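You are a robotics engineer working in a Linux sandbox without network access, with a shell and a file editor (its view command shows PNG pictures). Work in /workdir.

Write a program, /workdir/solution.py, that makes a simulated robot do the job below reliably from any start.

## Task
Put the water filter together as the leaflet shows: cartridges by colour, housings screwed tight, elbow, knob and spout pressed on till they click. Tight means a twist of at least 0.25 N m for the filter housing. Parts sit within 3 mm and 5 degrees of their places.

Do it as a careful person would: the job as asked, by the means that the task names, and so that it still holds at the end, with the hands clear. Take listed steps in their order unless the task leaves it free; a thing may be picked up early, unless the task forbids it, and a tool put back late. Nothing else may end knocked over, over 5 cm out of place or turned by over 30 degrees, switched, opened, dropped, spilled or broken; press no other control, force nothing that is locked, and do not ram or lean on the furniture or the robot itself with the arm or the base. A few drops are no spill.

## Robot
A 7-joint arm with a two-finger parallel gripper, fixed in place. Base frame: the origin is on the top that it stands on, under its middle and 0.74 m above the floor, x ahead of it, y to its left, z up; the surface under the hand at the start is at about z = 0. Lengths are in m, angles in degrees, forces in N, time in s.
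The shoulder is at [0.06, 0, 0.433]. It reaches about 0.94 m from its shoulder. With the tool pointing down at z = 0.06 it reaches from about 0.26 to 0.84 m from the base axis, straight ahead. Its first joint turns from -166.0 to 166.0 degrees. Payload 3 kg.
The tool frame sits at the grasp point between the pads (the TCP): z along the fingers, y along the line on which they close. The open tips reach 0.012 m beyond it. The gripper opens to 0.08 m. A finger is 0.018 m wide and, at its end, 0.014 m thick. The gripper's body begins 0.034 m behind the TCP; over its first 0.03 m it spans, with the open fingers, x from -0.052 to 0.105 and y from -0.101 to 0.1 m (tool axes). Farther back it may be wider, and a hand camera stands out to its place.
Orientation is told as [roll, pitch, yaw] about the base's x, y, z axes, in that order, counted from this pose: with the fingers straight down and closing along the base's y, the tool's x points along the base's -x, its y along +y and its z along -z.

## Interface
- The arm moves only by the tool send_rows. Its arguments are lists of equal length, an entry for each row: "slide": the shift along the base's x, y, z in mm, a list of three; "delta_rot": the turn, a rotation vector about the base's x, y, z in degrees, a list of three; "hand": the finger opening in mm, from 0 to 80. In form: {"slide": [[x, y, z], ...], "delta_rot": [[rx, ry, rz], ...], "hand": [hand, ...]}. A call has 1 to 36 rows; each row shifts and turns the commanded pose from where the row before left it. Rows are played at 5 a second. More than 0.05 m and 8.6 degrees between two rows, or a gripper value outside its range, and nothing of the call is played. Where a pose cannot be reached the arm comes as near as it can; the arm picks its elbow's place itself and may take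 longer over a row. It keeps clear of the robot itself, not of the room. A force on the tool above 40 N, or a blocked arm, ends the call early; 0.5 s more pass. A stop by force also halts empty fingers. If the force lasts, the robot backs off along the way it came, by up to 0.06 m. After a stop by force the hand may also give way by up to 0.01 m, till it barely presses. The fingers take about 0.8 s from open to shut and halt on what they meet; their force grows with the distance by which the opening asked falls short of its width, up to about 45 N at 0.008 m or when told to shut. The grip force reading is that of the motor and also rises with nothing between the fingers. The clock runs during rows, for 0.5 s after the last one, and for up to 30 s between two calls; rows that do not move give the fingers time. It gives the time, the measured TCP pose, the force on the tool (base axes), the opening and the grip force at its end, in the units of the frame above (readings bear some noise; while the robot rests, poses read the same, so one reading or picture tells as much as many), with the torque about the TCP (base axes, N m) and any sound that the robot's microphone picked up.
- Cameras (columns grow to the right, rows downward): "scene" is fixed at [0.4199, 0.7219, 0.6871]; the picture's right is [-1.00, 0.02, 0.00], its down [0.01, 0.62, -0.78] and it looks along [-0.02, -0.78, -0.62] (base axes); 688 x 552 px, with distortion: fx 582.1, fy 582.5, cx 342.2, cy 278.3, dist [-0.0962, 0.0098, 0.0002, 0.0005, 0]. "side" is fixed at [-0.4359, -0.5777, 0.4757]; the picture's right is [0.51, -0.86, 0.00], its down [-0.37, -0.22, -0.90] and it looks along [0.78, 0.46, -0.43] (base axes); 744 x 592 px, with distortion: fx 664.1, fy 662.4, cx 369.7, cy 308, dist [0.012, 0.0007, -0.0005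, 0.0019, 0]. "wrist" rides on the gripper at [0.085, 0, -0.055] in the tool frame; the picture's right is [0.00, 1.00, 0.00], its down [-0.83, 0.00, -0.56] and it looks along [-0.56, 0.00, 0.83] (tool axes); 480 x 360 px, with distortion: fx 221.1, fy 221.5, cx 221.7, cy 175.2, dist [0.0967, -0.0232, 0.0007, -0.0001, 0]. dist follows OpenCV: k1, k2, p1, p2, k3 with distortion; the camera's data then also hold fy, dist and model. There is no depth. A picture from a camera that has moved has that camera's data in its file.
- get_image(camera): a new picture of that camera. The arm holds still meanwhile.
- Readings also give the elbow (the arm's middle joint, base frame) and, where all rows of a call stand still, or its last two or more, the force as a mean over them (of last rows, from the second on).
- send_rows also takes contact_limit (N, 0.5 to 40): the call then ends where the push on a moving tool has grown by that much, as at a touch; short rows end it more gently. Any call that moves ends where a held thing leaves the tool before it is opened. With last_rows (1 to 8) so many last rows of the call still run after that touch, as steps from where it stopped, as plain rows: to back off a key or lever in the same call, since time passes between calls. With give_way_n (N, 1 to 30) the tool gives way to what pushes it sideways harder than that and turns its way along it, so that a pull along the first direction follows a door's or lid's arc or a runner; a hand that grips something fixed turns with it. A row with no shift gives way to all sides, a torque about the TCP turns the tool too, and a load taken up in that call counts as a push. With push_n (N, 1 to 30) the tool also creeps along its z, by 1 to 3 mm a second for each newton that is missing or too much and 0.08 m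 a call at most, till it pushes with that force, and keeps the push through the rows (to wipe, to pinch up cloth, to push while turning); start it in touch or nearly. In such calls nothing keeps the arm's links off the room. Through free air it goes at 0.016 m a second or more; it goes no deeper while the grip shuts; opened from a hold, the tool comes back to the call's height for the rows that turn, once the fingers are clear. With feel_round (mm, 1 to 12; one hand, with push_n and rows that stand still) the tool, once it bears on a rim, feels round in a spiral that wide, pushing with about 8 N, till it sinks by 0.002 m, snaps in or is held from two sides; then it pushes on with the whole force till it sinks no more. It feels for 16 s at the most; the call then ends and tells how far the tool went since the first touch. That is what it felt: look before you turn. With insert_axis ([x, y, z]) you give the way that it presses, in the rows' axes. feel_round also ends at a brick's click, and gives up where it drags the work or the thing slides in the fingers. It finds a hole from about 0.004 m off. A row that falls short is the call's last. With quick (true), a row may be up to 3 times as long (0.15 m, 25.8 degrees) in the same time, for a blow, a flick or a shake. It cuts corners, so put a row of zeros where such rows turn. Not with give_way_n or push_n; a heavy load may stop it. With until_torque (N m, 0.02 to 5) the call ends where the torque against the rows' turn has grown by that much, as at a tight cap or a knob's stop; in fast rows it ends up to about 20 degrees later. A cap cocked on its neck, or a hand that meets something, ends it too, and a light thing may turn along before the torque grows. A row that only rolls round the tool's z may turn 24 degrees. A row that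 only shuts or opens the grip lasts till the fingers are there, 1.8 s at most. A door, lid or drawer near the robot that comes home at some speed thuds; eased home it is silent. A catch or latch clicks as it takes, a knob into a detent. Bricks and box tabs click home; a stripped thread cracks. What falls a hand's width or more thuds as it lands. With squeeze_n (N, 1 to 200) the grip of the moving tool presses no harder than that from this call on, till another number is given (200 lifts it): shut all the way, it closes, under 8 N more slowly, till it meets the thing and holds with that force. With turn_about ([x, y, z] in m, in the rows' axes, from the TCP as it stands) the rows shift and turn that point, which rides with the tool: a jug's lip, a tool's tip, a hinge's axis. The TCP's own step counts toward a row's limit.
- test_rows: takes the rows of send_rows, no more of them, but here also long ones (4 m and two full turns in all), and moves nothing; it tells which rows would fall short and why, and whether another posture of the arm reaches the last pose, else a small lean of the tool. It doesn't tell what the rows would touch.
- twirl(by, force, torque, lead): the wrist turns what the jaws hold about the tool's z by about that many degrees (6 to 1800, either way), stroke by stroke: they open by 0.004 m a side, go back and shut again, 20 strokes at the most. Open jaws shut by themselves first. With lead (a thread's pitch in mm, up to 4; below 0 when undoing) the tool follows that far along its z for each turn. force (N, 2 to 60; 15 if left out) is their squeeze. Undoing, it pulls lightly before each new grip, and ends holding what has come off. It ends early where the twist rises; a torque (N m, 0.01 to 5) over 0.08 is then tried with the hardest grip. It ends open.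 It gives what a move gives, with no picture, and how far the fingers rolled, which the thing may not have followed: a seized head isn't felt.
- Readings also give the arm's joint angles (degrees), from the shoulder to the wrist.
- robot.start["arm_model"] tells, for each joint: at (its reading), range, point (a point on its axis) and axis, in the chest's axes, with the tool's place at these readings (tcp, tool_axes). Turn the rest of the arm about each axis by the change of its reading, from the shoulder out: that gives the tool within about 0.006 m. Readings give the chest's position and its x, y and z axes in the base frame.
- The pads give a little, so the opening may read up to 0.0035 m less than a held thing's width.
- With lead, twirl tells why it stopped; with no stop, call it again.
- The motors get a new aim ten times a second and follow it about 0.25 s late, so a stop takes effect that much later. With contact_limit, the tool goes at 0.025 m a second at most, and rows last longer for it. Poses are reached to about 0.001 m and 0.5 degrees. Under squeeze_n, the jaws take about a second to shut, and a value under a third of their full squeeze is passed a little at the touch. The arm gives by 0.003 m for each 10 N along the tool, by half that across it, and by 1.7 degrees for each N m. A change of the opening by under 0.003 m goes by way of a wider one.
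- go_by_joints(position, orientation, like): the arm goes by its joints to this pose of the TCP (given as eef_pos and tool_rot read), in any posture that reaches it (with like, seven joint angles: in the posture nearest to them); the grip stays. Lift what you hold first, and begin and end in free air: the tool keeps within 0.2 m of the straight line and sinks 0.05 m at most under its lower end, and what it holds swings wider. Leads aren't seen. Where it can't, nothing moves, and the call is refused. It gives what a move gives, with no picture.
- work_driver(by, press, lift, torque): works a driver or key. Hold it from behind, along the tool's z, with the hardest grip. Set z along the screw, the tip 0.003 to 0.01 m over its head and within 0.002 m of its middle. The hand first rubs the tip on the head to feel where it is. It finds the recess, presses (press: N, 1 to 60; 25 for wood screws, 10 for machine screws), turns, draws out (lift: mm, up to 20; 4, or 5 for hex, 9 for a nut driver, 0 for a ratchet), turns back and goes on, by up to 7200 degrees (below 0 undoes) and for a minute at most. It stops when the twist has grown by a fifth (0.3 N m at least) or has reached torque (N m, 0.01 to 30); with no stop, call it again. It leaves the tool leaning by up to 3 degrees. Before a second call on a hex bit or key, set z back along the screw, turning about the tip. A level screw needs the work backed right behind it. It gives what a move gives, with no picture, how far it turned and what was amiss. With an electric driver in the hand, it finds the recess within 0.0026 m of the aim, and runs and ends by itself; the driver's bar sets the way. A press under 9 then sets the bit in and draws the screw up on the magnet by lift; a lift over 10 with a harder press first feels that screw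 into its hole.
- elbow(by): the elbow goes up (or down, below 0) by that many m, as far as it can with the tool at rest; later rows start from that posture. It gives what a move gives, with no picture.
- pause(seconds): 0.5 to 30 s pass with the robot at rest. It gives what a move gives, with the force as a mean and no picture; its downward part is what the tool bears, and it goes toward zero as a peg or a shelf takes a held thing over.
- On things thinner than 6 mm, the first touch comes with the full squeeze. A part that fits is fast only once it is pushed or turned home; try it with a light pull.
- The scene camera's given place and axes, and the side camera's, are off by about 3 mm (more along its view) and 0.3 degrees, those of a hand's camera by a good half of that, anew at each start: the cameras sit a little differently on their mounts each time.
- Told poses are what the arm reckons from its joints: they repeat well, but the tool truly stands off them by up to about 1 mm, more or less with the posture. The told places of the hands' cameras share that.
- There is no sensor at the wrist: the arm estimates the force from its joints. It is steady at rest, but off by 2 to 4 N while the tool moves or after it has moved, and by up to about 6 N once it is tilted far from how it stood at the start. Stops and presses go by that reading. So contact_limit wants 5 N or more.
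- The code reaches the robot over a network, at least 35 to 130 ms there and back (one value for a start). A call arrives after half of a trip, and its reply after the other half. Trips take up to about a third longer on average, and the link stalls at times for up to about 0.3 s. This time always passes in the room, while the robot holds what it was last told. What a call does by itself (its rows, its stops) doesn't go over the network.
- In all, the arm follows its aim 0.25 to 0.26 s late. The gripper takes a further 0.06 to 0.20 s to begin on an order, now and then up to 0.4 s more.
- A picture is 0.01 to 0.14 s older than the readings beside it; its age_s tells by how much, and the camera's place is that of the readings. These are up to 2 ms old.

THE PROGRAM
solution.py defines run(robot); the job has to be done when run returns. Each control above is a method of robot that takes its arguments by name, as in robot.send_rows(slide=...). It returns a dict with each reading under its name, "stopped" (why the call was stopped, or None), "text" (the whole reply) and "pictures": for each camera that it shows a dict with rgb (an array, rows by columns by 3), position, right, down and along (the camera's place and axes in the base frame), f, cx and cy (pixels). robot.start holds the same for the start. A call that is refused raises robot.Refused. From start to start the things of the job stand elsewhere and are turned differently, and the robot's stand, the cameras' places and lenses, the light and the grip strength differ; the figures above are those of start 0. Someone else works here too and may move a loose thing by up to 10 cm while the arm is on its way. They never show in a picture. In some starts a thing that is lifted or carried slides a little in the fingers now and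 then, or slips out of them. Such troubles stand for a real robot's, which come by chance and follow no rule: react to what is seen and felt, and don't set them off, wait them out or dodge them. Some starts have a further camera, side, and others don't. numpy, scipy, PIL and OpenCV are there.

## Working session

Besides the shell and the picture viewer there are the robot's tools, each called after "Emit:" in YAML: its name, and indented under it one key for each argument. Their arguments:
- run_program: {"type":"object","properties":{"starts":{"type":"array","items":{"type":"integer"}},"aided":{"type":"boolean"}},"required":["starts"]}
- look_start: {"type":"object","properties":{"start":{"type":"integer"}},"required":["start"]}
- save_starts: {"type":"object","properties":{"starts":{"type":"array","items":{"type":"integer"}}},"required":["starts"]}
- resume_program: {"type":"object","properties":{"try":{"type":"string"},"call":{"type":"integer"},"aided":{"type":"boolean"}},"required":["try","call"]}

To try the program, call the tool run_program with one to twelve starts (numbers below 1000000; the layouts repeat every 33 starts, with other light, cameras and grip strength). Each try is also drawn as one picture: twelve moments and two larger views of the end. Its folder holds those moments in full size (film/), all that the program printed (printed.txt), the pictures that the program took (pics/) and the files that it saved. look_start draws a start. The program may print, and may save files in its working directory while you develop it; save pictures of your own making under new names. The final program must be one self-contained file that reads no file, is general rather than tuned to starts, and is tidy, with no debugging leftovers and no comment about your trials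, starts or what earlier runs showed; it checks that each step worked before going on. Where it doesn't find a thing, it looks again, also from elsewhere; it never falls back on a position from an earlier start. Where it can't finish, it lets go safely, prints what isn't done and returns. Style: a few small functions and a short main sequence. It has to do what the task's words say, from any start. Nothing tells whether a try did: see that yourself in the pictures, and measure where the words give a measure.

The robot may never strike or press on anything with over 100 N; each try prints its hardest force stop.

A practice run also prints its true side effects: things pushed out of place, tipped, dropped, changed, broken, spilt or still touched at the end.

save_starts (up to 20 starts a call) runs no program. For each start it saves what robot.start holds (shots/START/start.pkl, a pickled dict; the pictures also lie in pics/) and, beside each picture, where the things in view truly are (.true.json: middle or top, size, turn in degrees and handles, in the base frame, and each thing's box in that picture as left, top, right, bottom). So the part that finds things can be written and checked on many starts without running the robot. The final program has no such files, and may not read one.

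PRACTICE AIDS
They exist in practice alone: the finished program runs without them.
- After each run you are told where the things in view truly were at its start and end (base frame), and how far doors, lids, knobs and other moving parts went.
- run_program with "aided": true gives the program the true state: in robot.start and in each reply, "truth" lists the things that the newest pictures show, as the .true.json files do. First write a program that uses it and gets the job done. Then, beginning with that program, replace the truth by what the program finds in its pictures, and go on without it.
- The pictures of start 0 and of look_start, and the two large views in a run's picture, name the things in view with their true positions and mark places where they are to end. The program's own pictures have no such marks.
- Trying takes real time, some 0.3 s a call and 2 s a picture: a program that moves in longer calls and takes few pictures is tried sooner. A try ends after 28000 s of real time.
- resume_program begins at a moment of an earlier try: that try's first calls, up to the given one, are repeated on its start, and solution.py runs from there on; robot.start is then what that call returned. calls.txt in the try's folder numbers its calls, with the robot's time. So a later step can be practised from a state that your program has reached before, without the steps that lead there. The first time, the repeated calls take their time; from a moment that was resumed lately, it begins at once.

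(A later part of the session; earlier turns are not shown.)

```bash
cd /workdir; cat src/g_cell.py src/h_survey.py
```

```text
class Cell:
    """What stands where, and the arm's moves and looks among it."""

    def __init__(self, robot):
        self.arm = Arm(robot)
        self.room = [Thing(STAND, np.eye(4)), Thing(COLUMN, np.eye(4))]
        self.base = self.mat = self.held = None     # the held thing's pose is told in the tool's frame
        self.loose, self.fitted = [], []            # the fitted things' poses are told in the base's frame
        self.focus = None                           # the thing being worked on, where it last stood
        self.surveyed, self.fence = False, None    # the fence's lines enclose all that was found
        self.tried, self.balked = [], []            # tool poses of this attempt at a step, and of its failed attempts

    def things(self, *but):
        fitted = [Thing(thing.kind, self.base.pose @ thing.pose) for thing in self.fitted]
        return [thing for thing in (*self.room, self.mat, self.base, *self.loose, *fitted) if thing and thing not in but]

    def is_on_base(self, thing):
        x, y, z = place_of(inverse(self.base.pose), thing.middle)
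        return abs(x) < 180 and abs(y) < 63 and z > 30

    def misses(self, kind):
        return sum(thing.kind is kind for thing in (*self.fitted, *self.loose, self.held) if thing) < kind.count

    def take(self, thing):
        self.held = Thing(thing.kind, inverse(self.arm.tool) @ thing.pose)
        if thing is self.base:
            self.base = None
        else:
            self.loose.remove(thing)

    def holds(self):
        """Whether a thing is still between the fingers. One that has slipped out is looked for below them, or on its seat."""
        if self.held and self.arm.width < 2:
            thing, (kind, seat) = self.leave(), STEPS[len(self.fitted)]
            over_seat = thing.kind is kind and self.is_on_base(thing)
            thing.pose = raised(self.base.pose @ seat, kind.drop) if over_seat else raised(thing.pose, -place_of(thing.pose)[2])
        return bool(self.held)

    def in_hand(self):
        return [Thing(self.held.kind, self.arm.tool @ self.held.pose)] if self.held else []

    def leave(self):
        thing, self.held = self.in_hand()[0], None
        if thing.kind is BASE:
            self.base = thing
        else:
            self.loose.append(thing)
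        self.focus = thing
        return thing

    def load(self):
        """The balls of the held thing in the tool's frame."""
        if not self.held:
            return np.zeros((0, 4))
        return np.c_[apply(self.held.pose, self.held.shape.balls[:, :3]), self.held.shape.balls[:, 3]]

    def hand(self, opening=0):
        """The balls of the hand, of all that its fingers may sweep, and of its load."""
        openings = [self.arm.width] if self.held else np.linspace(0, max(opening, self.arm.width), 3)
        return np.vstack([*map(finger_balls, openings), HAND_BALLS, self.load()])

    def reluctance(self, tools):
        """A cost for each tool pose that is like one which has failed before."""
        return sum(20 * (np.abs((tools - balked) * (1, 1, 1, .003)).max((1, 2)) < .3) for balked in self.balked)

    def travel(self, goal):
        try:
            for joints in route(self.arm.joints, goal, self.hand(), self.things()):
                self.arm.hop(joints)
        except Trouble:
            self.balked.append(forearm_and_tool(goal)[1])
            raise

    def view_from(self, joints):
        self.travel(joints)
        if not self.held:
            self.arm.grip(80)
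        return self.arm.view()

    def look_at(self, point, distance, earlier=()):
        """A view of the point from about that far, from another side than the earlier views."""
        yaw, slant, far = grid(np.arange(0, 360, 20), (-10, 12, 25, 38, 52), np.array([1, 1.3, 1.7, 2.2]) * distance).T
        cameras = shift(point) @ turn(Z, yaw) @ withdrawn(turn(Y, 180 - slant), far)
        tools, eyes = cameras @ inverse(CAMERA), place_of(cameras)
        things, unknown = self.things(), 180 * any(kind.tall and self.misses(kind) for kind in PARTS)
        cost, joints = postures(tools[:, None])
        joints = np.nan_to_num(joints[:, 0])
        cost += crowding(tools, self.hand(80), things, 20, 15) + crowding(tools, self.hand(80), [], 10, 5, unknown) + arm_crowding(joints, things)
        cost += np.abs(joints - self.arm.joints).max(1) / 70 + 6 * far / distance + ((slant - 30) / 20) ** 2 + self.reluctance(tools)
        blockers = [thing for thing in things if thing.shape.distance(apply(inverse(thing.pose), [point]))[0] > 3]
        for spot in point + circle(12, (0, 120, 240)) + 5 * Z:
            cost += 4 * hidden(np.tile(spot, (len(eyes), 1)), eyes, blockers)
        for view in earlier:
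            cost += 8 * np.exp(-(length(unit(eyes - point) - unit(place_of(view.pose) - point)) / .45) ** 2)
        if cost.min() > BLOCKED:
            raise Trouble("there is no place to look from")
        return self.view_from(joints[cost.argmin()])

    def inspect(self, points, distance=210):
        views = []
        for point in points:
            views.append(self.look_at(point, distance, views))
        return views


# --------------------------------------------------------------- surveying

EVERYWHERE = SHOULDER * FLAT, 960


def sweep(cell):
    """Views from high above all round the robot: first straight down, then outward on the way back."""
    bearings = np.linspace(-120, 104, 17)[::1 if cell.arm.joints[0] < 0 else -1]
    views = []
    for bearing, tilt in [*product(bearings[::2], [30]), *product(bearings[-2::-2], [2])]:
        tool = shift((60, 0, 370)) @ turn(Z, bearing) @ shift((380, 0, 0)) @ turn(Y, 180 + tilt)
        views.append(cell.view_from(postures(tool[None, None])[1][0, 0]))
    return views


def sure_of(thing, least, name):
    if not thing or thing.likeness < least:
        raise Trouble(f"the {name} was not found")
    return thing


def find_base(views, others):
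    bosses = sites(ring_cue(22.7), views, EVERYWHERE, 47.2, 5, others)
    sockets = sites(ring_cue(12), views, EVERYWHERE, 53.3, 4, others)
    found = [turned_about(BASE, bosses, [(0, 14, 0)], views), turned_about(BASE, sockets, [(150, 20, 0), (-150, 12, 0)], views)]
    return sure_of(best_of(filter(None, found)), .25, "base")


def map_room(cell, views):
    """Finds the leaflet, the mat and the wall, which stay where they are."""
    leaflet = sure_of(find_leaflet(views), .2, "leaflet")
    others = [*cell.room, leaflet]
    seals = sites(ring_cue(28.5), views, EVERYWHERE, 18, 6, others)
    mat = sure_of(turned_about(MAT, seals, [(0, y, 0) for y in (-90, 0, 90)], views), .3, "mat")
    cell.room += [leaflet, sure_of(find_wall(views, mat, others), .2, "wall")]
    cell.mat = mat


def calibrate(cell, views):
    """Finds how the camera really sits on the hand, from the base as seen from all round."""
    views = views + cell.inspect(apply(cell.base.pose, [(x, 0, 55) for x in (-110, -110, 0, 0, 120, 120)]))
    for _ in range(2):
        cell.base.pose = refine(BASE.shape, cell.base.pose, views, (3, 3, .3, 0, 0, 1), others=cell.room, mount_spread=(2, 2, 2, .2, .2, .2))
    cell.mat.pose = refine(MAT.shape, cell.mat.pose, views, (2, 2, 0, 0, 0, .5), others=cell.room)
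    return views


def refit_base(cell, views, moved=False):
    others = cell.things(cell.base) + cell.in_hand()
    pose = climb(BASE, cell.base.pose[None], views, (4, 4, 0, 0, 0, 2), others).pose if moved else cell.base.pose
    pose = refine(BASE.shape, pose, views, (1.5, 1.5, 0, 0, 0, .4), others=others)
    if sum(view.outline(BASE.shape, pose, others)[3].sum() for view in views) < 80:
        return
    if match(BASE.shape, pose[None], views, others)[0] < .15:
        cell.surveyed = False
        raise Trouble("the base is not where it was")
    cell.base.pose = pose


def is_likely(thing):
    """Glass and chrome show fewer clear edges than the other parts."""
    return thing.likeness > (.25 if thing.kind is SPOUT or thing.kind is HOUSING and place_of(thing.pose)[2] > 25 else .35)


def is_apart(cell, thing):
    """Whether the thing has its place to itself. On the base, parts of different kinds go into one another."""
    others = [other for other in cell.things(cell.mat) if place_of(thing.pose)[2] < 25 or other in cell.loose or other.kind is thing.kind]
    return gaps(thing.pose, thing.shape.balls * (1, 1, 1, 0), others, -100).min() > .5


def scrutinise(cell, thing):
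    """What two close looks show at the thing's place, and those looks."""
    views = cell.inspect([thing.middle] * 2)
    kind, others = thing.kind, cell.things(thing)
    if cell.is_on_base(thing):
        refit_base(cell, views)
        poses = raised(thing.pose, np.arange(-kind.drop - 4, 20, .5))[:, None] @ turn(Z, [0] if kind.round else span(12, 2))
        if kind is SEAL:
            leans = twist([(0, 0, 0, *circle(angle, spin)) for angle, spin in [(0, 0), *product((10, 15, 20), SPINS[::2])]])
            poses = shift(place_of(poses[::2])) @ leans
        return settle(kind, poses.reshape(-1, 4, 4), views, others), views
    if kind is SPOUT:
        return best_of([Thing(kind, thing.pose), *find_spout(views, cell.mat, others)]), views
    site = shift(place_of(thing.pose, kind.patch[1] * Z) * FLAT)
    found = [settle(kind, site @ rests(kind, [tumble], kind.patch[1] * Z), views, others)
             for kind in ((STOPPER, KNOB) if kind.colour == BLUE else [kind]) for tumble in (UPRIGHT, *kind.tumbles)]
    return max(found, key=lambda thing: thing.likeness - .05 * (lean(thing.pose) > 5)), views


def find_parts(cell, views, region, earlier, fallen):
    """Adds the missing parts to the loose ones, after a close look at all that are doubtful or alike."""
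    for kind in filter(cell.misses, PARTS):
        home = (cell.base.middle * FLAT, 560) if kind.tall else (cell.mat.middle * FLAT, 440)
        regions = [region or home] + [(place_of(cell.base.pose, 32 * Z), 184)] * (fallen and cell.fence is not None)
        guesses = (find_spout(views, cell.mat, cell.things()) if kind is SPOUT
                   else [thing for area in regions for thing in sightings(kind, views, area, cell.things(), fallen)])
        guesses += [Thing(kind, thing.pose, .45) for thing in earlier if thing.kind is kind]
        for thing in sorted(guesses, key=lambda thing: -thing.likeness):
            if cell.misses(kind) and thing.likeness > .25 and is_apart(cell, thing):
                if thing.likeness < (.5 if kind.tall else .6) or kind.colour == BLUE or fallen:
                    thing = scrutinise(cell, thing)[0]
                if is_likely(thing) and cell.misses(thing.kind) and is_apart(cell, thing):
                    cell.loose.append(thing)


def search(cell, offset):
    """Closer views all over the table."""
    spots = [SHOULDER * FLAT + circle(radius, bearing + offset) for radius, step in ((250, 60), (650, 30)) for bearing in span(120, step)]
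    return [cell.look_at(spot, 300) for spot in spots if gaps(shift(spot + 20 * Z), POINT, cell.room)[0] > 10]


def survey(cell):
    """Finds the base and every part that is not yet on it."""
    first = not cell.mat
    views = sweep(cell)
    earlier, cell.loose = dict.fromkeys(filter(None, [*cell.loose, cell.focus])), []
    cell.base = find_base(views, cell.room)
    if first:
        map_room(cell, views)
        views = calibrate(cell, views)
    else:
        cell.mat = climb(MAT, cell.mat.pose[None], facing(views, cell.mat.middle), (8, 8, 0, 0, 0, 3), cell.room)
    find_parts(cell, views, None, earlier, not first)
    for offset in (0, 15):
        if any(map(cell.misses, PARTS)):
            views += search(cell, offset)
            find_parts(cell, views, EVERYWHERE, earlier, True)
    if cell.fence is None:
        places = [apply(cell.base.pose, grid((-175, 175), (-58, 58), [0])), apply(cell.mat.pose, MAT.shape.edges[0])]
        cell.fence = ConvexHull(np.vstack(places + [thing.middle for thing in cell.loose])[:, :2]).equations
    cell.focus, cell.surveyed = None, True


def find_again(cell, thing):
    """Looks round the place where a part was last known to be."""
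    cell.loose = [other for other in cell.loose if other is not thing]
    place = thing.middle * FLAT
    find_parts(cell, cell.inspect([place] * 3, 300), (place, 200), [thing], True)
```

```bash
cd /workdir; cat src/i_handling.py src/j_job.py
```

```text
# ---------------------------------------------------------------- handling

HEADROOM = 12
FEELING = [(0, 0, 0), (0, 0, 0), *circle(2, range(0, 360, 60)), *circle(3.5, range(30, 360, 60))]


def cheapest(cell, tools, opening, things, *carrying, handicap=0):
    """The cost, the index and the end postures of the easiest of the tool poses."""
    cost, ends = effort(tools, opening, things, *carrying)
    cost += cell.reluctance(tools) + handicap
    return cost.min(), cost.argmin(), ends[cost.argmin()]


def go_near(cell, tool, joints, path):
    """Takes the posture from which the work at the tool pose begins, and makes sure that the arm can follow the path."""
    cell.tried.append(tool)
    cell.travel(joints)
    if not cell.arm.can_pass(path):
        raise Trouble("the arm can't reach in this way")


def ease_to(cell, tool):
    """The last stretch, which ends at a touch."""
    cell.arm.slide(tool, 4, contact_limit=10)
    if length(place_of(cell.arm.tool - tool)) > 2.5:
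        raise Trouble("something is in the fingers' way")


def lift_of(thing):
    """How far a thing has to rise to come free."""
    return HEADROOM + thing.kind.depth * (place_of(thing.pose)[2] > 25 or thing.kind in (SCREEN, SPOUT))


def turnings(kind, pose):
    """The poses that come to the same for this kind of thing."""
    return pose @ turn(Z, SPINS if kind.round else [0])


def rough_grips(thing):
    """Grips from straight above round the whole of a lying part, whichever way it points."""
    rims, found = apply(thing.pose, thing.shape.rims), []
    middle = place_of(thing.pose, thing.shape.middle * Z)
    for frame in shift((*middle[:2], rims[:, 2].min() + 15)) @ turn(Z, range(0, 180, 15)):
        along, across, _ = apply(inverse(frame), rims).T
        across = across[np.abs(along) < 10]
        poses = frame @ shift(Y * (across.min() + across.max()) / 2) @ turn(Z, [0, 180]) @ DOWN
        found.append((inverse(thing.pose) @ poses, np.ptp(across), 40))
    return [grip for grip in found if grip[1] < 69]


def plan_grip(cell, thing, goals, choices=None):
    """The grip that best suits both the thing's place and one of the goals, if any does.

    It gives the tool's pose on the thing, the width and the posture to begin from.
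    """
    kind, things, least, plan = thing.kind, cell.things(thing), BLOCKED, None
    for poses, width, handicap in choices or kind.grips:
        if handicap + ((180 - lean(thing.pose @ poses).max()) / 45) ** 2 < least:
            cost, k, ends = cheapest(cell, thing.pose @ poses, width + 11, things, lift_of(thing), kind.shape.balls, inverse(poses))
            if cost + handicap < least:
                cost += cheapest(cell, goals @ poses[k], width + kind.slack, things, kind.depth + HEADROOM, kind.shape.balls, inverse(poses[k]))[0]
            if cost + handicap < least:
                least, plan = cost + handicap, (poses[k], width, ends[0])
    return plan


def pick(cell, thing, plan, views):
    """Takes up a thing, which the views show, in the planned grip."""
    if not plan:
        raise Trouble(f"there is no way to grip the {thing.kind.name}")
    arm, others, (grip, width, joints) = cell.arm, cell.things(thing), plan
    arm.grip(width + 11)
    tool = thing.pose @ grip
    go_near(cell, tool, joints, [tool, *way_out(tool, lift_of(thing))])
    thing.pose = refine(thing.shape, thing.pose, [*views, arm.view()], (1.5, 1.5, .3, .5, .5, 1), others=others)
    arm.glide(withdrawn(thing.pose @ grip, 25))
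    if match(thing.shape, thing.pose[None], [arm.view()], others)[0] < .1:
        raise Trouble(f"the {thing.kind.name} is not where it was")
    ease_to(cell, thing.pose @ grip)
    arm.grip(0)
    if abs(arm.width - width) > 2.5:
        arm.grip(width + 11)
        raise Trouble(f"the grip missed the {thing.kind.name}")
    cell.take(thing)
    if thing.kind is not BASE:
        for pose in way_out(arm.tool, lift_of(thing))[1::2]:
            arm.glide(pose, 12)


def refit_held(cell, view):
    """Finds how the held thing sits between the fingers, where it may have slid down or swung."""
    shape, others = cell.held.shape, cell.things()
    axes = shift(place_of(view.tool)) @ turn(Z, heading(view.tool[:3, 1]) - 90)
    slips = grid([0], [0], np.arange(-14, 5), [0], span(20, 1), [0])
    poses = axes @ twist(slips) @ inverse(axes) @ view.tool @ cell.held.pose
    pose = poses[np.argmax(match(shape, poses, [view], others) - length(slips) / 60)]
    cell.held.pose = inverse(view.tool) @ refine(shape, pose, [view], (.5, .4, 1, .5, 1.5, 1), axes, others)


def carry(cell, goals):
    """Brings the held thing near the easiest of the goals, and gives that goal."""
    kind, rise = cell.held.kind, cell.held.kind.depth + HEADROOM
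    tools = goals @ inverse(cell.held.pose)
    cost, k, ends = cheapest(cell, tools, cell.arm.width + kind.slack, cell.things(), rise, kind.shape.balls, cell.held.pose)
    if cost >= BLOCKED:
        raise Trouble(f"the {kind.name} can't be set down in this grip")
    go_near(cell, tools[k], ends[1], [raised(tools[k], rise), tools[k], withdrawn(tools[k], 85)])
    return goals[k]


def shortfall(cell, goal):
    """The way from the held thing's foot to the goal."""
    return place_of(goal - cell.arm.tool @ cell.held.pose)


def lower(cell, aim):
    """Slides the held thing into the place that aim gives, feeling round for the hole where it lands on a rim."""
    arm, rim = cell.arm, cell.held.kind.depth
    arm.glide(raised(aim() @ inverse(cell.held.pose), rim + HEADROOM))
    for count, offset in enumerate(FEELING):
        goal = shift(offset) @ aim()
        arm.glide(raised(goal @ inverse(cell.held.pose), rim + 7))
        for height, pace in [(rim + 3, 2), *[(20, 5), (7, 3)] * bool(rim > 30), (-1, 2)]:
            arm.slide(shift(shortfall(cell, raised(goal, height))) @ arm.tool, pace, contact_limit=8 + bool(count) * (8 if cell.held.kind.clicks else 4))
            if arm.stopped:
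                break
        rim = -shortfall(cell, goal)[2]
        if rim < 4:
            return
        arm.nudge(HEADROOM * Z)
    raise Trouble(f"the {cell.held.kind.name} does not go in")


def press(arm, clicks):
    """Pushes the held part down till it has clicked once more and is home, and eases off again."""
    idle = arm.push
    for _ in range(14):
        if arm.push - idle < (26 if arm.clicks == clicks else 6):
            arm.nudge(-1.2 * Z)
    arm.nudge(max(arm.push - idle - 3, 0) / 3.3 * Z)


def let_go(cell):
    arm = cell.arm
    arm.grip(arm.width + cell.held.kind.slack)
    thing = cell.leave()
    arm.glide(withdrawn(arm.tool, 85))
    return thing


def set_down(cell, goals):
    def aim():
        refit_held(cell, cell.arm.view())
        return raised(goal, -2)

    goal = carry(cell, goals)
    lower(cell, aim)
    return let_go(cell)


def set_in(cell, seat):
    """Brings the held part to its seat on the base, steering by the pictures, and leaves it there."""
    def aim():
        view = cell.arm.view()
        refit_base(cell, [view])
        refit_held(cell, view)
        return cell.base.pose @ seat

    kind, clicks = cell.held.kind, cell.arm.clicks
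    seat = inverse(cell.base.pose) @ carry(cell, turnings(kind, raised(cell.base.pose @ seat, kind.drop)))
    lower(cell, aim)
    if kind.clicks:
        press(cell.arm, clicks)
    thing = let_go(cell)
    if kind.clicks and cell.arm.clicks == clicks:
        raise Trouble(f"the {kind.name} does not click")
    return thing


def hover_over(cell, poses, opening, *but, handicap=0):
    """Brings the open hand to just above the easiest of some poses on the base, and gives that pose."""
    cell.arm.grip(opening)
    cost, k, ends = cheapest(cell, cell.base.pose @ poses, opening, cell.things(*but), handicap=handicap)
    if cost >= BLOCKED:
        raise Trouble("there is no room to work over the base")
    tool = cell.base.pose @ poses[k]
    go_near(cell, tool, ends[0], [tool])
    refit_base(cell, [cell.arm.view()])
    cell.arm.glide(withdrawn(cell.base.pose @ poses[k], 25))
    return cell.base.pose @ poses[k]


# ----------------------------------------------------------------- the job

TRIES = 7
THREAD_PITCH, THREAD_END = 2.5, 36.5
FOOTPRINT = grid(span(175, 14), span(58, 14.5), [11], [0])
HAND_ROOM = np.array([(x, 14, 230, 120) for x in BOSSES] + [(x, 14, 170, 110) for x in (-230, 210)])


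def awkwardness(cell, poses):
    """How ill each of the poses would suit the base while it is worked on."""
    far = length(apply(poses, [(x, 14, 0) for x in (-150, 150, *BOSSES)])[..., :2] - SHOULDER[:2])
    near = np.maximum((320, 320, 350, 350, 350) - far, 0) / (25, 25, 12, 12, 12)
    return (near ** 2 + (np.maximum(far - 680, 0) / 40) ** 2).sum(1) + crowding(poses, HAND_ROOM, cell.room, -60, 25)


def is_fenced(cell, points):
    """Whether the points lie among the places where the job's things were found, and so on free table."""
    return (points[..., :2] @ cell.fence[:, :2].T + cell.fence[:, 2]).max(-1) < 25


def lifted_way(cell, move):
    """The poses through which the base is carried, as high as the stand's overhang allows, and last where it stands."""
    way = cell.base.pose @ twist(np.linspace(0, move, 8))
    top = np.vstack([FOOTPRINT + (0, 0, 22, 0), BASE.shape.balls])
    lift = next((lift for lift in (40, 30, 22) if gaps(raised(way, lift), top, cell.room, -100).min() > -3), 15)
    return np.concatenate([raised(way, lift), way[-1:]])


def in_the_way(cell, way):
    return [thing for thing in cell.things(cell.base) if gaps(way, FOOTPRINT, [thing], -100).min() < 8]


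def better_place(cell):
    """The way to a handier pose for the base, if that is worth the while; few loose parts may stand in it."""
    here = cell.base.pose
    moves = grid(span(210, 15), span(210, 15), [0], [0], [0], span(45, 7.5))
    moves = moves[is_fenced(cell, apply(here @ twist(moves), grid((-175, 175), (-58, 58), [0]))).all(1)]
    poses = here @ twist(moves)
    cost = awkwardness(cell, poses) + length(moves * (1, 1, 1, 1, 1, 3)) / 80 + 2
    best, least = None, awkwardness(cell, here[None])[0]
    for k in np.argsort(cost):
        if cost[k] < least:
            way = lifted_way(cell, moves[k])
            met = in_the_way(cell, way)
            cost[k] += sum(8 if thing.kind.tumbles else BLOCKED for thing in met)
            cost[k] += crowding(poses[k], FOOTPRINT, cell.things(cell.base, *met), 7, 12, -100)
            if cost[k] < least:
                best, least = way, cost[k]
    return best


def free_spot(cell, thing, reserved=()):
    """A handy place on the table, near the thing and well clear of all others."""
    places = grid(span(700, 20), span(700, 20), [0])
    spots, others = shift(places[is_fenced(cell, places)]), [*cell.things(thing), *reserved]
    cost = (((length((place_of(spots) - SHOULDER)[:, :2]) - 470) / 90) ** 2 + length(place_of(spots) - thing.middle) / 150
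            + 3 * crowding(spots, np.array([(0, 0, 10, 40)]), others, 0, 25, -100)
            + 2 * crowding(spots, np.array([(0, 0, 110, 60)]), others, 0, 40, -100))
    return spots[cost.argmin()]


def locate(cell, thing):
    """Brings a loose part's pose up to date; gives the views of it."""
    cell.focus = thing
    found, views = scrutinise(cell, thing)
    if not is_likely(found) or found.kind is not thing.kind:
        raise Trouble(f"the {thing.kind.name} is not where it was")
    thing.pose = found.pose
    return views


def reposition(cell, thing, views, reserved=()):
    """Stands a part on a free spot, if need be leaning so that it rights itself. Failing that, lays it there pointing outward."""
    spot, lying = free_spot(cell, thing, reserved), shift(3 * Z - thing.middle * FLAT) @ thing.pose
    outward = heading(place_of(spot) - SHOULDER) - heading(lying[:3, 2])
    for goals in (shift(3 * Z) @ turn(Z, SPINS),
                  shift(7 * Z) @ turn(Z, SPINS[::2])[:, None] @ turn(X, 15) @ turn(Z, np.arange(0, 360, 45)),
                  turn(Z, outward + span(60, 20)) @ lying):
        goals = spot @ goals.reshape(-1, 4, 4)
        if plan := plan_grip(cell, thing, goals):
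            break
    pick(cell, thing, plan or plan_grip(cell, thing, goals, rough_grips(thing)), views)
    return set_down(cell, goals)


def follow_base(cell):
    refit_base(cell, cell.inspect(apply(cell.base.pose, [(-120, -30, 40), (120, -30, 40)])), moved=True)


def make_room(cell):
    """Moves the base, if it stands too near to the robot to be worked on."""
    arm, way = cell.arm, better_place(cell)
    if way is None:
        return
    for thing in in_the_way(cell, way):
        locate(cell, reposition(cell, thing, locate(cell, thing), [Thing(BASE, raised(pose, -place_of(pose)[2])) for pose in way]))
    cell.focus, cell.surveyed = cell.base, False
    views = cell.inspect([cell.base.middle])
    refit_base(cell, views)
    pick(cell, cell.base, plan_grip(cell, cell.base, way[-1:]), views)
    for pose in way[0], way[-2], raised(way[-1], 8):
        arm.glide(pose @ inverse(cell.held.pose), 10)
    arm.slide(raised(arm.tool, -10), 2)
    let_go(cell)
    cell.base.pose = way[-1]
    follow_base(cell)
    cell.focus, cell.surveyed = None, True


def fetch(cell, thing, views, goals):
    """Takes up a part for one of the goals; where no grip serves both ends, it is repositioned first."""
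    plan = plan_grip(cell, thing, goals)
    for _ in range(2):
        if not plan and thing.kind.tumbles:
            thing = reposition(cell, thing, views)
            views = locate(cell, thing)
            plan = plan_grip(cell, thing, goals)
    pick(cell, thing, plan, views)


def off_seat(cell, thing, seat):
    return inverse(cell.base.pose @ seat) @ thing.pose


def is_seated(cell, thing, seat):
    """No part can sit too low. The heights of seals and housings show poorly, and a click tells more than a picture."""
    off = off_seat(cell, thing, seat)
    miss = np.maximum(place_of(off), (-np.inf, -np.inf, 0))
    leeway = 2 if thing.kind.clicks else (1, 1, 2) if thing.kind in (SEAL, HOUSING) else 1
    return length(miss / leeway) < 2.8 and lean(off) < 5 and (thing.kind.round or abs(heading(off[:3, 0])) < 8)


def coax_seal(cell, seal, seat):
    """Centres a seal that hangs on its boss between the closing fingers, and then pushes it down with their tips."""
    arm, off = cell.arm, off_seat(cell, seal, seat)
    downhill = heading(off[:2, 2] + place_of(off)[:2] / 50)
    poses = seat @ shift(place_of(off) * FLAT / 2 + 19 * Z) @ turn(Z, downhill + SPINS) @ DOWN
    opening = min(62 + length(place_of(off)[:2]), 80)
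    tool = raised(hover_over(cell, poses, opening, seal, handicap=40 * np.cos(np.radians(SPINS)) ** 2), -5.5)
    arm.slide(tool, 4, contact_limit=10)
    tool[:2, 3] = place_of(cell.base.pose @ seat)[:2]
    arm.opening = 56
    arm.slide(tool, .7)
    arm.grip(62)
    arm.glide(raised(tool, 23))
    for opening, height in (38, 13), (49, 2):
        arm.grip(opening)
        arm.slide(raised(tool, height), 3, contact_limit=10)
        arm.nudge(3 * Z)
    arm.glide(raised(tool, 85))
    seal.pose = cell.base.pose @ seat


def choose(cell, kind, seat, goals):
    """The part of this kind that is at the seat already, or else the nearest one that can be gripped."""
    things = sorted((thing for thing in cell.loose if thing.kind is kind), key=lambda thing: length(thing.middle - SHOULDER))
    if not things:
        raise Trouble(f"no {kind.name} was found")
    at_seat = (thing for thing in things if length(place_of(off_seat(cell, thing, seat))) < 35)
    in_reach = (thing for thing in things if len(things) > 1 and plan_grip(cell, thing, goals))
    return next(chain(at_seat, in_reach, things))


def fit(cell, kind, seat):
    """Puts a part of this kind on its seat and sees that it sits there."""
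    goals = turnings(kind, raised(cell.base.pose @ seat, kind.drop))
    thing = choose(cell, kind, seat, goals)
    views = locate(cell, thing)
    hanging = kind is SEAL and length(place_of(off_seat(cell, thing, seat))) < 25
    if kind.clicks or not (hanging or is_seated(cell, thing, seat)):
        fetch(cell, thing, views, goals)
        thing = set_in(cell, seat)
        locate(cell, thing)
    for _ in range(3):
        if kind is SEAL and not is_seated(cell, thing, seat):
            coax_seal(cell, thing, seat)
            locate(cell, thing)
    if not is_seated(cell, thing, seat):
        raise Trouble(f"the {kind.name} does not sit right")
    cell.loose.remove(thing)
    cell.fitted.append(Thing(kind, seat.copy()))
    cell.focus = None


def tighten(cell):
    """Screws the last housing down till it resists, which must not come before the end of its thread."""
    arm, housing = cell.arm, cell.fitted[-1]
    ease_to(cell, hover_over(cell, raised(housing.pose, 107) @ turn(Z, SPINS) @ DOWN, 63))
    start = place_of(arm.tool)
    for _ in range(3):
        arm.call("twirl", by=1500, force=30, torque=.42, lead=2.7)
        housing.pose[2, 3] = max(housing.pose[2, 3] - arm.rolled * THREAD_PITCH / 360, THREAD_END)
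        resists = "rose to the torque" in arm.text
        if arm.stopped or resists:
            break
    arm.opening = 63
    arm.nudge((0, 0, 0))
    cell.base.pose = shift((place_of(arm.tool) - start) * FLAT) @ cell.base.pose
    arm.glide(withdrawn(arm.tool, 85))
    follow_base(cell)
    if not resists or housing.pose[2, 3] > THREAD_END + 2:
        raise Trouble("the housing is not tight")


def parking(cell):
    """The poses in which the held thing can be left: where it came from, unless it was taken off the base."""
    kind, origin = cell.held.kind, cell.focus
    if kind is SPOUT:
        return cell.mat.pose @ shift(SPOUT_HOLDER) @ turn(Z, SPINS)
    if kind is not BASE and cell.is_on_base(origin):
        return free_spot(cell, origin) @ shift(3 * Z) @ turn(Z, SPINS)
    return turnings(kind, origin.pose)


def back_off(cell):
    """Brings the hand out into the open, and puts away what it still holds."""
    arm = cell.arm
    arm.nudge((0, 0, 0))
    ways = raised(arm.tool, np.arange(0, cell.held.kind.depth + 40, 4)) if cell.holds() else withdrawn(arm.tool, np.arange(0, 88, 4))
    arm.slide(ways[np.minimum(gaps(ways, cell.hand(), cell.things()).min(1), 35).argmax()], 5, contact_limit=12)
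    if cell.holds():
        set_down(cell, parking(cell))


def give_up(cell):
    """Empties the hand; what can't be put away is lowered onto whatever is below it."""
    with suppress(Trouble):
        back_off(cell)
    with suppress(Trouble):
        if cell.holds():
            cell.arm.slide(raised(cell.arm.tool, -place_of(cell.arm.tool)[2]), 10, contact_limit=8)
            let_go(cell)


def achieve(cell, step, *arguments):
    """Does a step. After a failure it looks for the part again, and if need be surveys the whole table."""
    cell.tried, cell.balked = [], []
    for attempt in range(TRIES):
        try:
            if attempt:
                back_off(cell)
            if attempt and cell.focus and cell.surveyed:
                find_again(cell, cell.focus)
            if attempt == 3 or not cell.surveyed or attempt and any(map(cell.misses, PARTS)):
                survey(cell)
            return step(cell, *arguments)
        except Trouble as trouble:
            print(f"Attempt {attempt + 1}: {trouble}.")
            cell.tried, cell.balked = [], cell.balked + cell.tried
    raise Trouble("too many attempts have failed")


def run(robot):
    cell = Cell(robot)
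    try:
        achieve(cell, make_room)
        for kind, seat in STEPS:
            achieve(cell, fit, kind, seat)
            if kind is HOUSING:
                achieve(cell, tighten)
        print("The filter is put together.")
    except Trouble as trouble:
        print(f"Stopped, as {trouble}. Not fitted:", ", ".join(kind.name for kind, _ in STEPS[len(cell.fitted):]))
        give_up(cell)
```

```bash
cd /workdir; ls; ls dev; cat dev/mk.py dev/rec.py dev/sum.sh dev/vd.py dev/ed.py; cat dev/x2.py; ls runs 2>/dev/null | tail -20
```

```text
dev
pics
runs
shots
solution.py
src
src_backup_2206
start0
tmp
__pycache__
aid.py
aid2.py
b_survey.py
d1.py
e1.py
e2.py
ed.py
g1.py
g2.py
g3.py
g4.py
g5.py
g6.py
g7.py
g8.py
kin.py
kin2.py
l1.py
lay.py
lib.py
m1.pkl
m1.py
m2.py
m3.py
m4.py
meas.py
mk.py
mon.sh
mot.py
mounts.pkl
mv.py
p1.py
p2.py
prof.py
q1.py
q10.py
q11.py
q12.py
q13.py
q14.py
q15.py
q16.py
q17.py
q2.py
q3.py
q4.py
q5.py
q6.py
q7.py
q8.py
q9.py
rec.py
sheet.py
show.py
sol.py
sum.sh
t.py
t1.py
t2.py
t3.py
tl.py
v1.py
vd.py
vv.py
x1.py
x2.py
x3.py
x4.py
"""builds /workdir/solution.py: mk.py [dev BODYFILE | final]"""
import sys,glob
src=''.join(open(f).read() for f in sorted(glob.glob('/workdir/src/?_*.py')))
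if sys.argv[1]=='final': open('/workdir/solution.py','w').write(src)
else:
    body=open(sys.argv[2]).read() if len(sys.argv)>2 else 'S.run(R)'
    open('/workdir/solution.py','w').write(open('/workdir/dev/rec.py').read()+f'''
SRC={src!r}
def run(robot):
    S=load(SRC); R,st=wrap(S,robot)
    try: exec({body!r},dict(S.__dict__,S=S,R=R,st=st,robot=robot,pickle=pickle))
    except Exception as e: st.log(traceback.format_exc()); print('crash',repr(e)[:100])
    st.log('real time %.0f cpu %.0f'%(time.time()-st.t0,time.process_time()))
''')
"""dev wrapper: logs calls and saves views"""
import sys,pickle,time,traceback,types,os,copy
import numpy as np
def load(src):
    m=types.ModuleType('sol'); sys.modules['sol']=m; exec(compile(src,'sol.py','exec'),m.__dict__); return m
def J(v,f='%.1f'): return ' '.join(f%x for x in np.ravel(v))
def wrap(S,robot):
    f=open('log.txt','w'); st=types.SimpleNamespace(n=0,truth=robot.start.get('truth'),t0=time.time(),clock=0,calls=0,cell=None,troubles=0,most=14,limit=5400)
    def log(*a): print('%6.1f'%st.clock,*a,file=f,flush=True)
    def P(T): return J(T[:3,3])+' lean %.1f yaw %.1f'%(min(S.lean(T),180-S.lean(T)) if T[2,2]<-.3 else S.lean(T),S.heading(T[:3,1])-90)
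    S.log=log; S.P=P
    class R:
        Refused=robot.Refused; start=robot.start
        def __getattr__(s,name):
            def call(**kw):
                st.calls+=1
                if time.time()-st.t0>st.limit: raise RuntimeError('dev time')
                try: r=getattr(robot,name)(**kw)
                except robot.Refused as e: log('REFUSED',name,str(e)[:200],'from',J(st.cell.arm.joints,'%.0f'),'to',J(kw.get('like',[]),'%.0f')); raise
                if r.get('truth'): st.truth=r['truth']
                if name=='get_image':
                    st.n+=1; a=st.cell.arm
                    pickle.dump(dict(r['pictures']['wrist'],tool=a.tool,width=a.width,mount=a.mount.copy(),truth=r.get('truth')),open(f'w_{st.n:03d}.pkl','wb')); log(f'#{st.calls} view',st.n)
                elif name=='test_rows':
                    if 'every row' not in r['text']: log('TEST',r['text'][:200].replace('\n','|'))
                else:
                    st.clock=r['clock']
                    ex=[l.replace('the commanded pose is now the measured one','').replace('the force on the tool','F')[:150] for l in r['text'].split('\n') if l.split(':')[0] not in('clock','eef_pos','tool_rot','contact_force','ft_torque','gripper_width','finger_force','joint angles','elbow','chest position','chest axes') and not l.startswith(('joints allow','stops so far','mean force'))]
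                    what=J(np.sum(kw['slide'],0))+' n%d'%len(kw['slide']) if name=='send_rows' else 'dq %.0f'%np.abs(np.array(r['joint angles'])-kw['like']).max() if name=='go_by_joints' else str(kw)
                    log(f'#{st.calls}',name[:4],what,'| p',J(np.array(r['eef_pos'])*1000),'r',J(r['tool_rot'],'%.0f'),'F',J(r['contact_force'],'%.0f'),'w %.1f'%(r['gripper_width']*1000),*ex)
                return r
            return call
    init=S.Cell.__init__
    def init2(s,r): init(s,r); st.cell=s
    S.Cell.__init__=init2
    ti=S.Trouble.__init__
    def ti2(s,*a):
        log('TROUBLE',*a); Exception.__init__(s,*a); st.troubles+=1
        if st.troubles>st.most: raise RuntimeError('dev stop')
    S.Trouble.__init__=ti2
    def state(name):
        c=st.cell; d=lambda t:t and (t.kind.name,t.pose.copy(),t.likeness)
        pickle.dump(dict(room=[d(t) for t in c.room],base=d(c.base),mat=d(c.mat),held=d(c.held),loose=[d(t) for t in c.loose],fitted=[d(t) for t in c.fitted],mount=c.arm.mount.copy(),joints=c.arm.joints,calls=st.calls,n=st.n),open(name+'.pkl','wb'))
    def show(x):
        if isinstance(x,S.Thing): return f'<{x.kind.name} {P(x.pose)} L{x.likeness:.2f}>'
        if isinstance(x,S.Kind): return x.name
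        if isinstance(x,np.ndarray): return P(x) if x.shape==(4,4) else J(x) if x.size<8 else ''
        if isinstance(x,(float,np.floating)): return '%.2f'%x
        if isinstance(x,(bool,int,str,np.bool_)): return str(x)
        if isinstance(x,tuple): return ' '.join(map(show,x))
        return ''
    def trace(name,after=None):
        if not hasattr(S,name): return
        fn=getattr(S,name)
        def g(*a,**k):
            t=time.process_time(); r=fn(*a,**k); log('>>',name,*map(show,a),'->',show(r),'(%.0fs)'%(time.process_time()-t))
            if after: after()
            return r
        setattr(S,name,g)
    def parts():
        for t in st.cell.loose: log('     ',show(t))
    trace('refit_held',lambda:log('   held',J(S.difference(np.eye(4),st.cell.held.pose)[:3]),'lean',P(st.cell.arm.tool@st.cell.held.pose))); trace('refit_base',lambda:log('   base',P(st.cell.base.pose))); trace('find_parts',parts); trace('find_base'); trace('find_leaflet'); trace('find_wall'); trace('turned_about'); trace('calibrate',lambda:log('mount',J(S.difference(np.eye(4),st.cell.arm.mount),'%.2f')))
    trace('survey',lambda:state('survey_%d'%st.calls))
    for n in('plan_grip','plan_seat','refit','seated_error','better_place','move_base','tighten','pick','set_in','scrutinise','is_seated','lower','coax_seal','make_room','find_again','set_down','back_off','reposition','free_spot','follow_base','press','choose'): trace(n)
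    trace('fit',lambda:(state('fit_%02d'%len(st.cell.fitted)),log('   TRUE',*[t['name'][-9:]+' '+J(np.array(t['centre'])*1000,'%.0f') for t in st.truth or () if np.hypot(*(np.array(t['centre'])*1000-st.cell.base.pose[:3,3])[:2])<170])))
    st.state=state; st.log=log
    return R(),st
for r in /workdir/runs/$1*; do echo "== $(basename $r) fitted $(ls $r | grep -c fit_) $(grep -o 'real time.*' $r/log.txt)"; grep -E "TROUBLE|Error|>> (reposition|coax)|left the|slip|thud|crack|pop" $r/log.txt | cut -c1-130; done
import sys,glob,pickle,json,re,os
def source(): return ''.join(open(f).read() for f in sorted(glob.glob('/workdir/src/?_*.py')))
open('/workdir/dev/sol.py','w').write(source())
from sol import *
import sol
from lib import tile,save,truth
np.set_printoptions(precision=2,suppress=True,linewidth=170)
def old(run,pat,mount=None,opening=80):
    mount=np.eye(4) if mount is None else mount; V=[]
    for f in sorted(glob.glob(f'/workdir/runs/{run}/v_*.pkl')):
        if re.search(pat,f.split('/')[-1]):
            d=pickle.load(open(f,'rb')); T=shift(d['p']*1000); T[:3,:3]=d['Rt']
            v=View(d,T,opening,mount); v.raw=d['rgb']; v.truth=d.get('truth'); V.append(v)
    return V
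def draw(v,items,P,half,size=300,gain=1.3,others=()):
    P=np.array(P,float); e=place_of(v.pose); a=unit(P-e); D=length(P-e)
    u=unit(-v.pose[:3,0]+a*(a@v.pose[:3,0])); w=np.cross(a,u); g=(np.arange(size)+.5)/size*2*half-half
    px=v.project(P+g[None,:,None]*u+g[:,None,None]*w).astype(np.float32)
    im=cv2.convertScaleAbs(cv2.remap(getattr(v,'raw',v.rgb),px,None,cv2.INTER_CUBIC),alpha=gain); im[sample(v.open,px)<.5,1]//=2
    for k,(shape,pose) in enumerate(items):
        l,_,_,sh=v.outline(shape,pose,others); q=apply(pose,l[sh])-e; q=q*(D/(q@a))[:,None]
        for x,y in zip(q@u,q@w):
            x,y=int((x+half)/half/2*size),int((y+half)/half/2*size)
            if 0<=x<size-1 and 0<=y<size-1: im[y:y+2,x:x+2]=[(255,0,0),(0,255,0)][k%2]
    return im
def show(ims,cols): save('/workdir/tmp/a.png',tile(ims,cols))
def P6(T): return np.r_[T[:3,3],Rotation.from_matrix(T[:3,:3]).as_rotvec(degrees=True)]
def dims(make,p0,cases,reaches=(3,2,2,1.5,1.5,1.5),sig=2):
    """cases: (pose, views, spread); fits the shape's numbers"""
    names=list(p0); x0=np.array([p0[k] for k in names],float); x=x0.copy(); poses=[c[0] for c in cases]
    for reach in reaches:
        S=make(**dict(zip(names,x))); SS=[]
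        for i in range(len(x)):
            for h in(.01,-.01):
                s=make(**dict(zip(names,x+h*np.eye(len(x))[i])))
                if len(s.edges[0])==len(S.edges[0]): SS.append((s,h)); break
        J=[];r=[];w=[]; n=len(x)+6*len(cases)
        for c,(p,V,spread) in enumerate(cases):
            ax=shift(place_of(poses[c],S.middle))
            for v in V:
                l,px,nr,sh=v.outline(S,poses[c])
                if not sh.any(): continue
                o,cl=nearest_edges(v,px[sh],nr[sh],reach); j=np.zeros((len(px),n))
                for i,(s,h) in enumerate(SS): j[:,i]=((v.project(apply(poses[c],s.outline(apply(inverse(poses[c]),[place_of(v.pose)]))[0]))-px)*nr).sum(1)/h*sig
                for i in range(6): j[:,len(x)+6*c+i]=((v.project(apply(ax@twist(np.eye(6)[i]*.01*spread[i])@inverse(ax)@poses[c],l))-px)*nr).sum(1)/.01
                J.append(j[sh]);r.append(o);w.append(cl)
        J=np.vstack(J);r=np.concatenate(r);w=np.concatenate(w); st=np.zeros(n)
        for sc in(reach/2,reach/3,reach/4):
            W=J.T*(w/(1+((r-J@st)/sc)**2)); st=np.linalg.solve(W@J+np.eye(n),W@r-np.r_[(x-x0)/sig,np.zeros(n-len(x))])
        x+=st[:len(x)]*sig
        for c,(p,V,spread) in enumerate(cases):
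            ax=shift(place_of(poses[c],S.middle)); poses[c]=ax@twist(st[len(x)+6*c:][:6]*spread)@inverse(ax)@poses[c]
    print({k:round(float(a),1) for k,a in zip(names,x)},'res',np.median(np.abs(r[w>.3])).round(2),len(r))
    return dict(zip(names,x)),poses
def views(run,a=1,b=999,mount=None):
    V=[]; fs=sorted(glob.glob(f'/workdir/runs/{run}/w_*.pkl'))
    if mount is None: mount=pickle.load(open(fs[-1],'rb'))['mount']
    for f in fs:
        n=int(f[-7:-4])
        if a<=n<=b:
            d=pickle.load(open(f,'rb')); v=View(d,d['tool'],d['width'],mount); v.raw=d['rgb']; v.truth=d.get('truth'); v.n=n; v.width=d['width']; V.append(v)
    return V
KINDS={k.name:k for k in (*PARTS,BASE,MAT,LEAFLET,WALL,STAND,COLUMN)}
def state(run,name='survey_*'):
    d=pickle.load(open(sorted(glob.glob(f'/workdir/runs/{run}/{name}.pkl'),key=lambda s:(len(s),s))[0],'rb')); T=lambda t:t and Thing(KINDS[t[0]],t[1],t[2])
    c=Cell.__new__(Cell); c.balked=[]; c.tried=[]
    for k in('room','loose','fitted'): setattr(c,k,[T(t) for t in d[k]])
    for k in('base','mat','held'): setattr(c,k,T(d[k]))
    c.arm=type('A',(),dict(joints=d['joints'],mount=d['mount'],width=80,tool=forearm_and_tool(d['joints'])[1]))(); c.d=d
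    return c
def crops(V,P,half,n=4,size=220,items=(),gain=1.3): 
    return [draw(v,items,P,half,size,gain) for v in facing(V,np.array(P,float),count=n)]
def sub(f,*pairs):
    import glob
    f=glob.glob('/workdir/src/'+f+'_*.py')[0] if len(f)==1 else f
    s=open(f).read()
    for a,b in zip(pairs[::2],pairs[1::2]):
        assert a in s,(f,a); s=s.replace(a,b)
    open(f,'w').write(s)
def between(f,a,b,new):
    import glob
    f=glob.glob('/workdir/src/'+f+'_*.py')[0]; s=open(f).read(); i=s.index(a); j=s.index(b,i+1) if b else len(s)
    open(f,'w').write(s[:i]+new+s[j:])
S.STEPS[:]=S.STEPS[:3]+S.STEPS[12:]
S.run(R)
023_start113
023_start115
023_start120
023_start124
023_start126
023_start128
023_start131
024_start120
025_start102
025_start104
025_start108
025_start109
025_start111
025_start119
025_start120
025_start122
025_start128
025_start129
025_start131
025_start132
```

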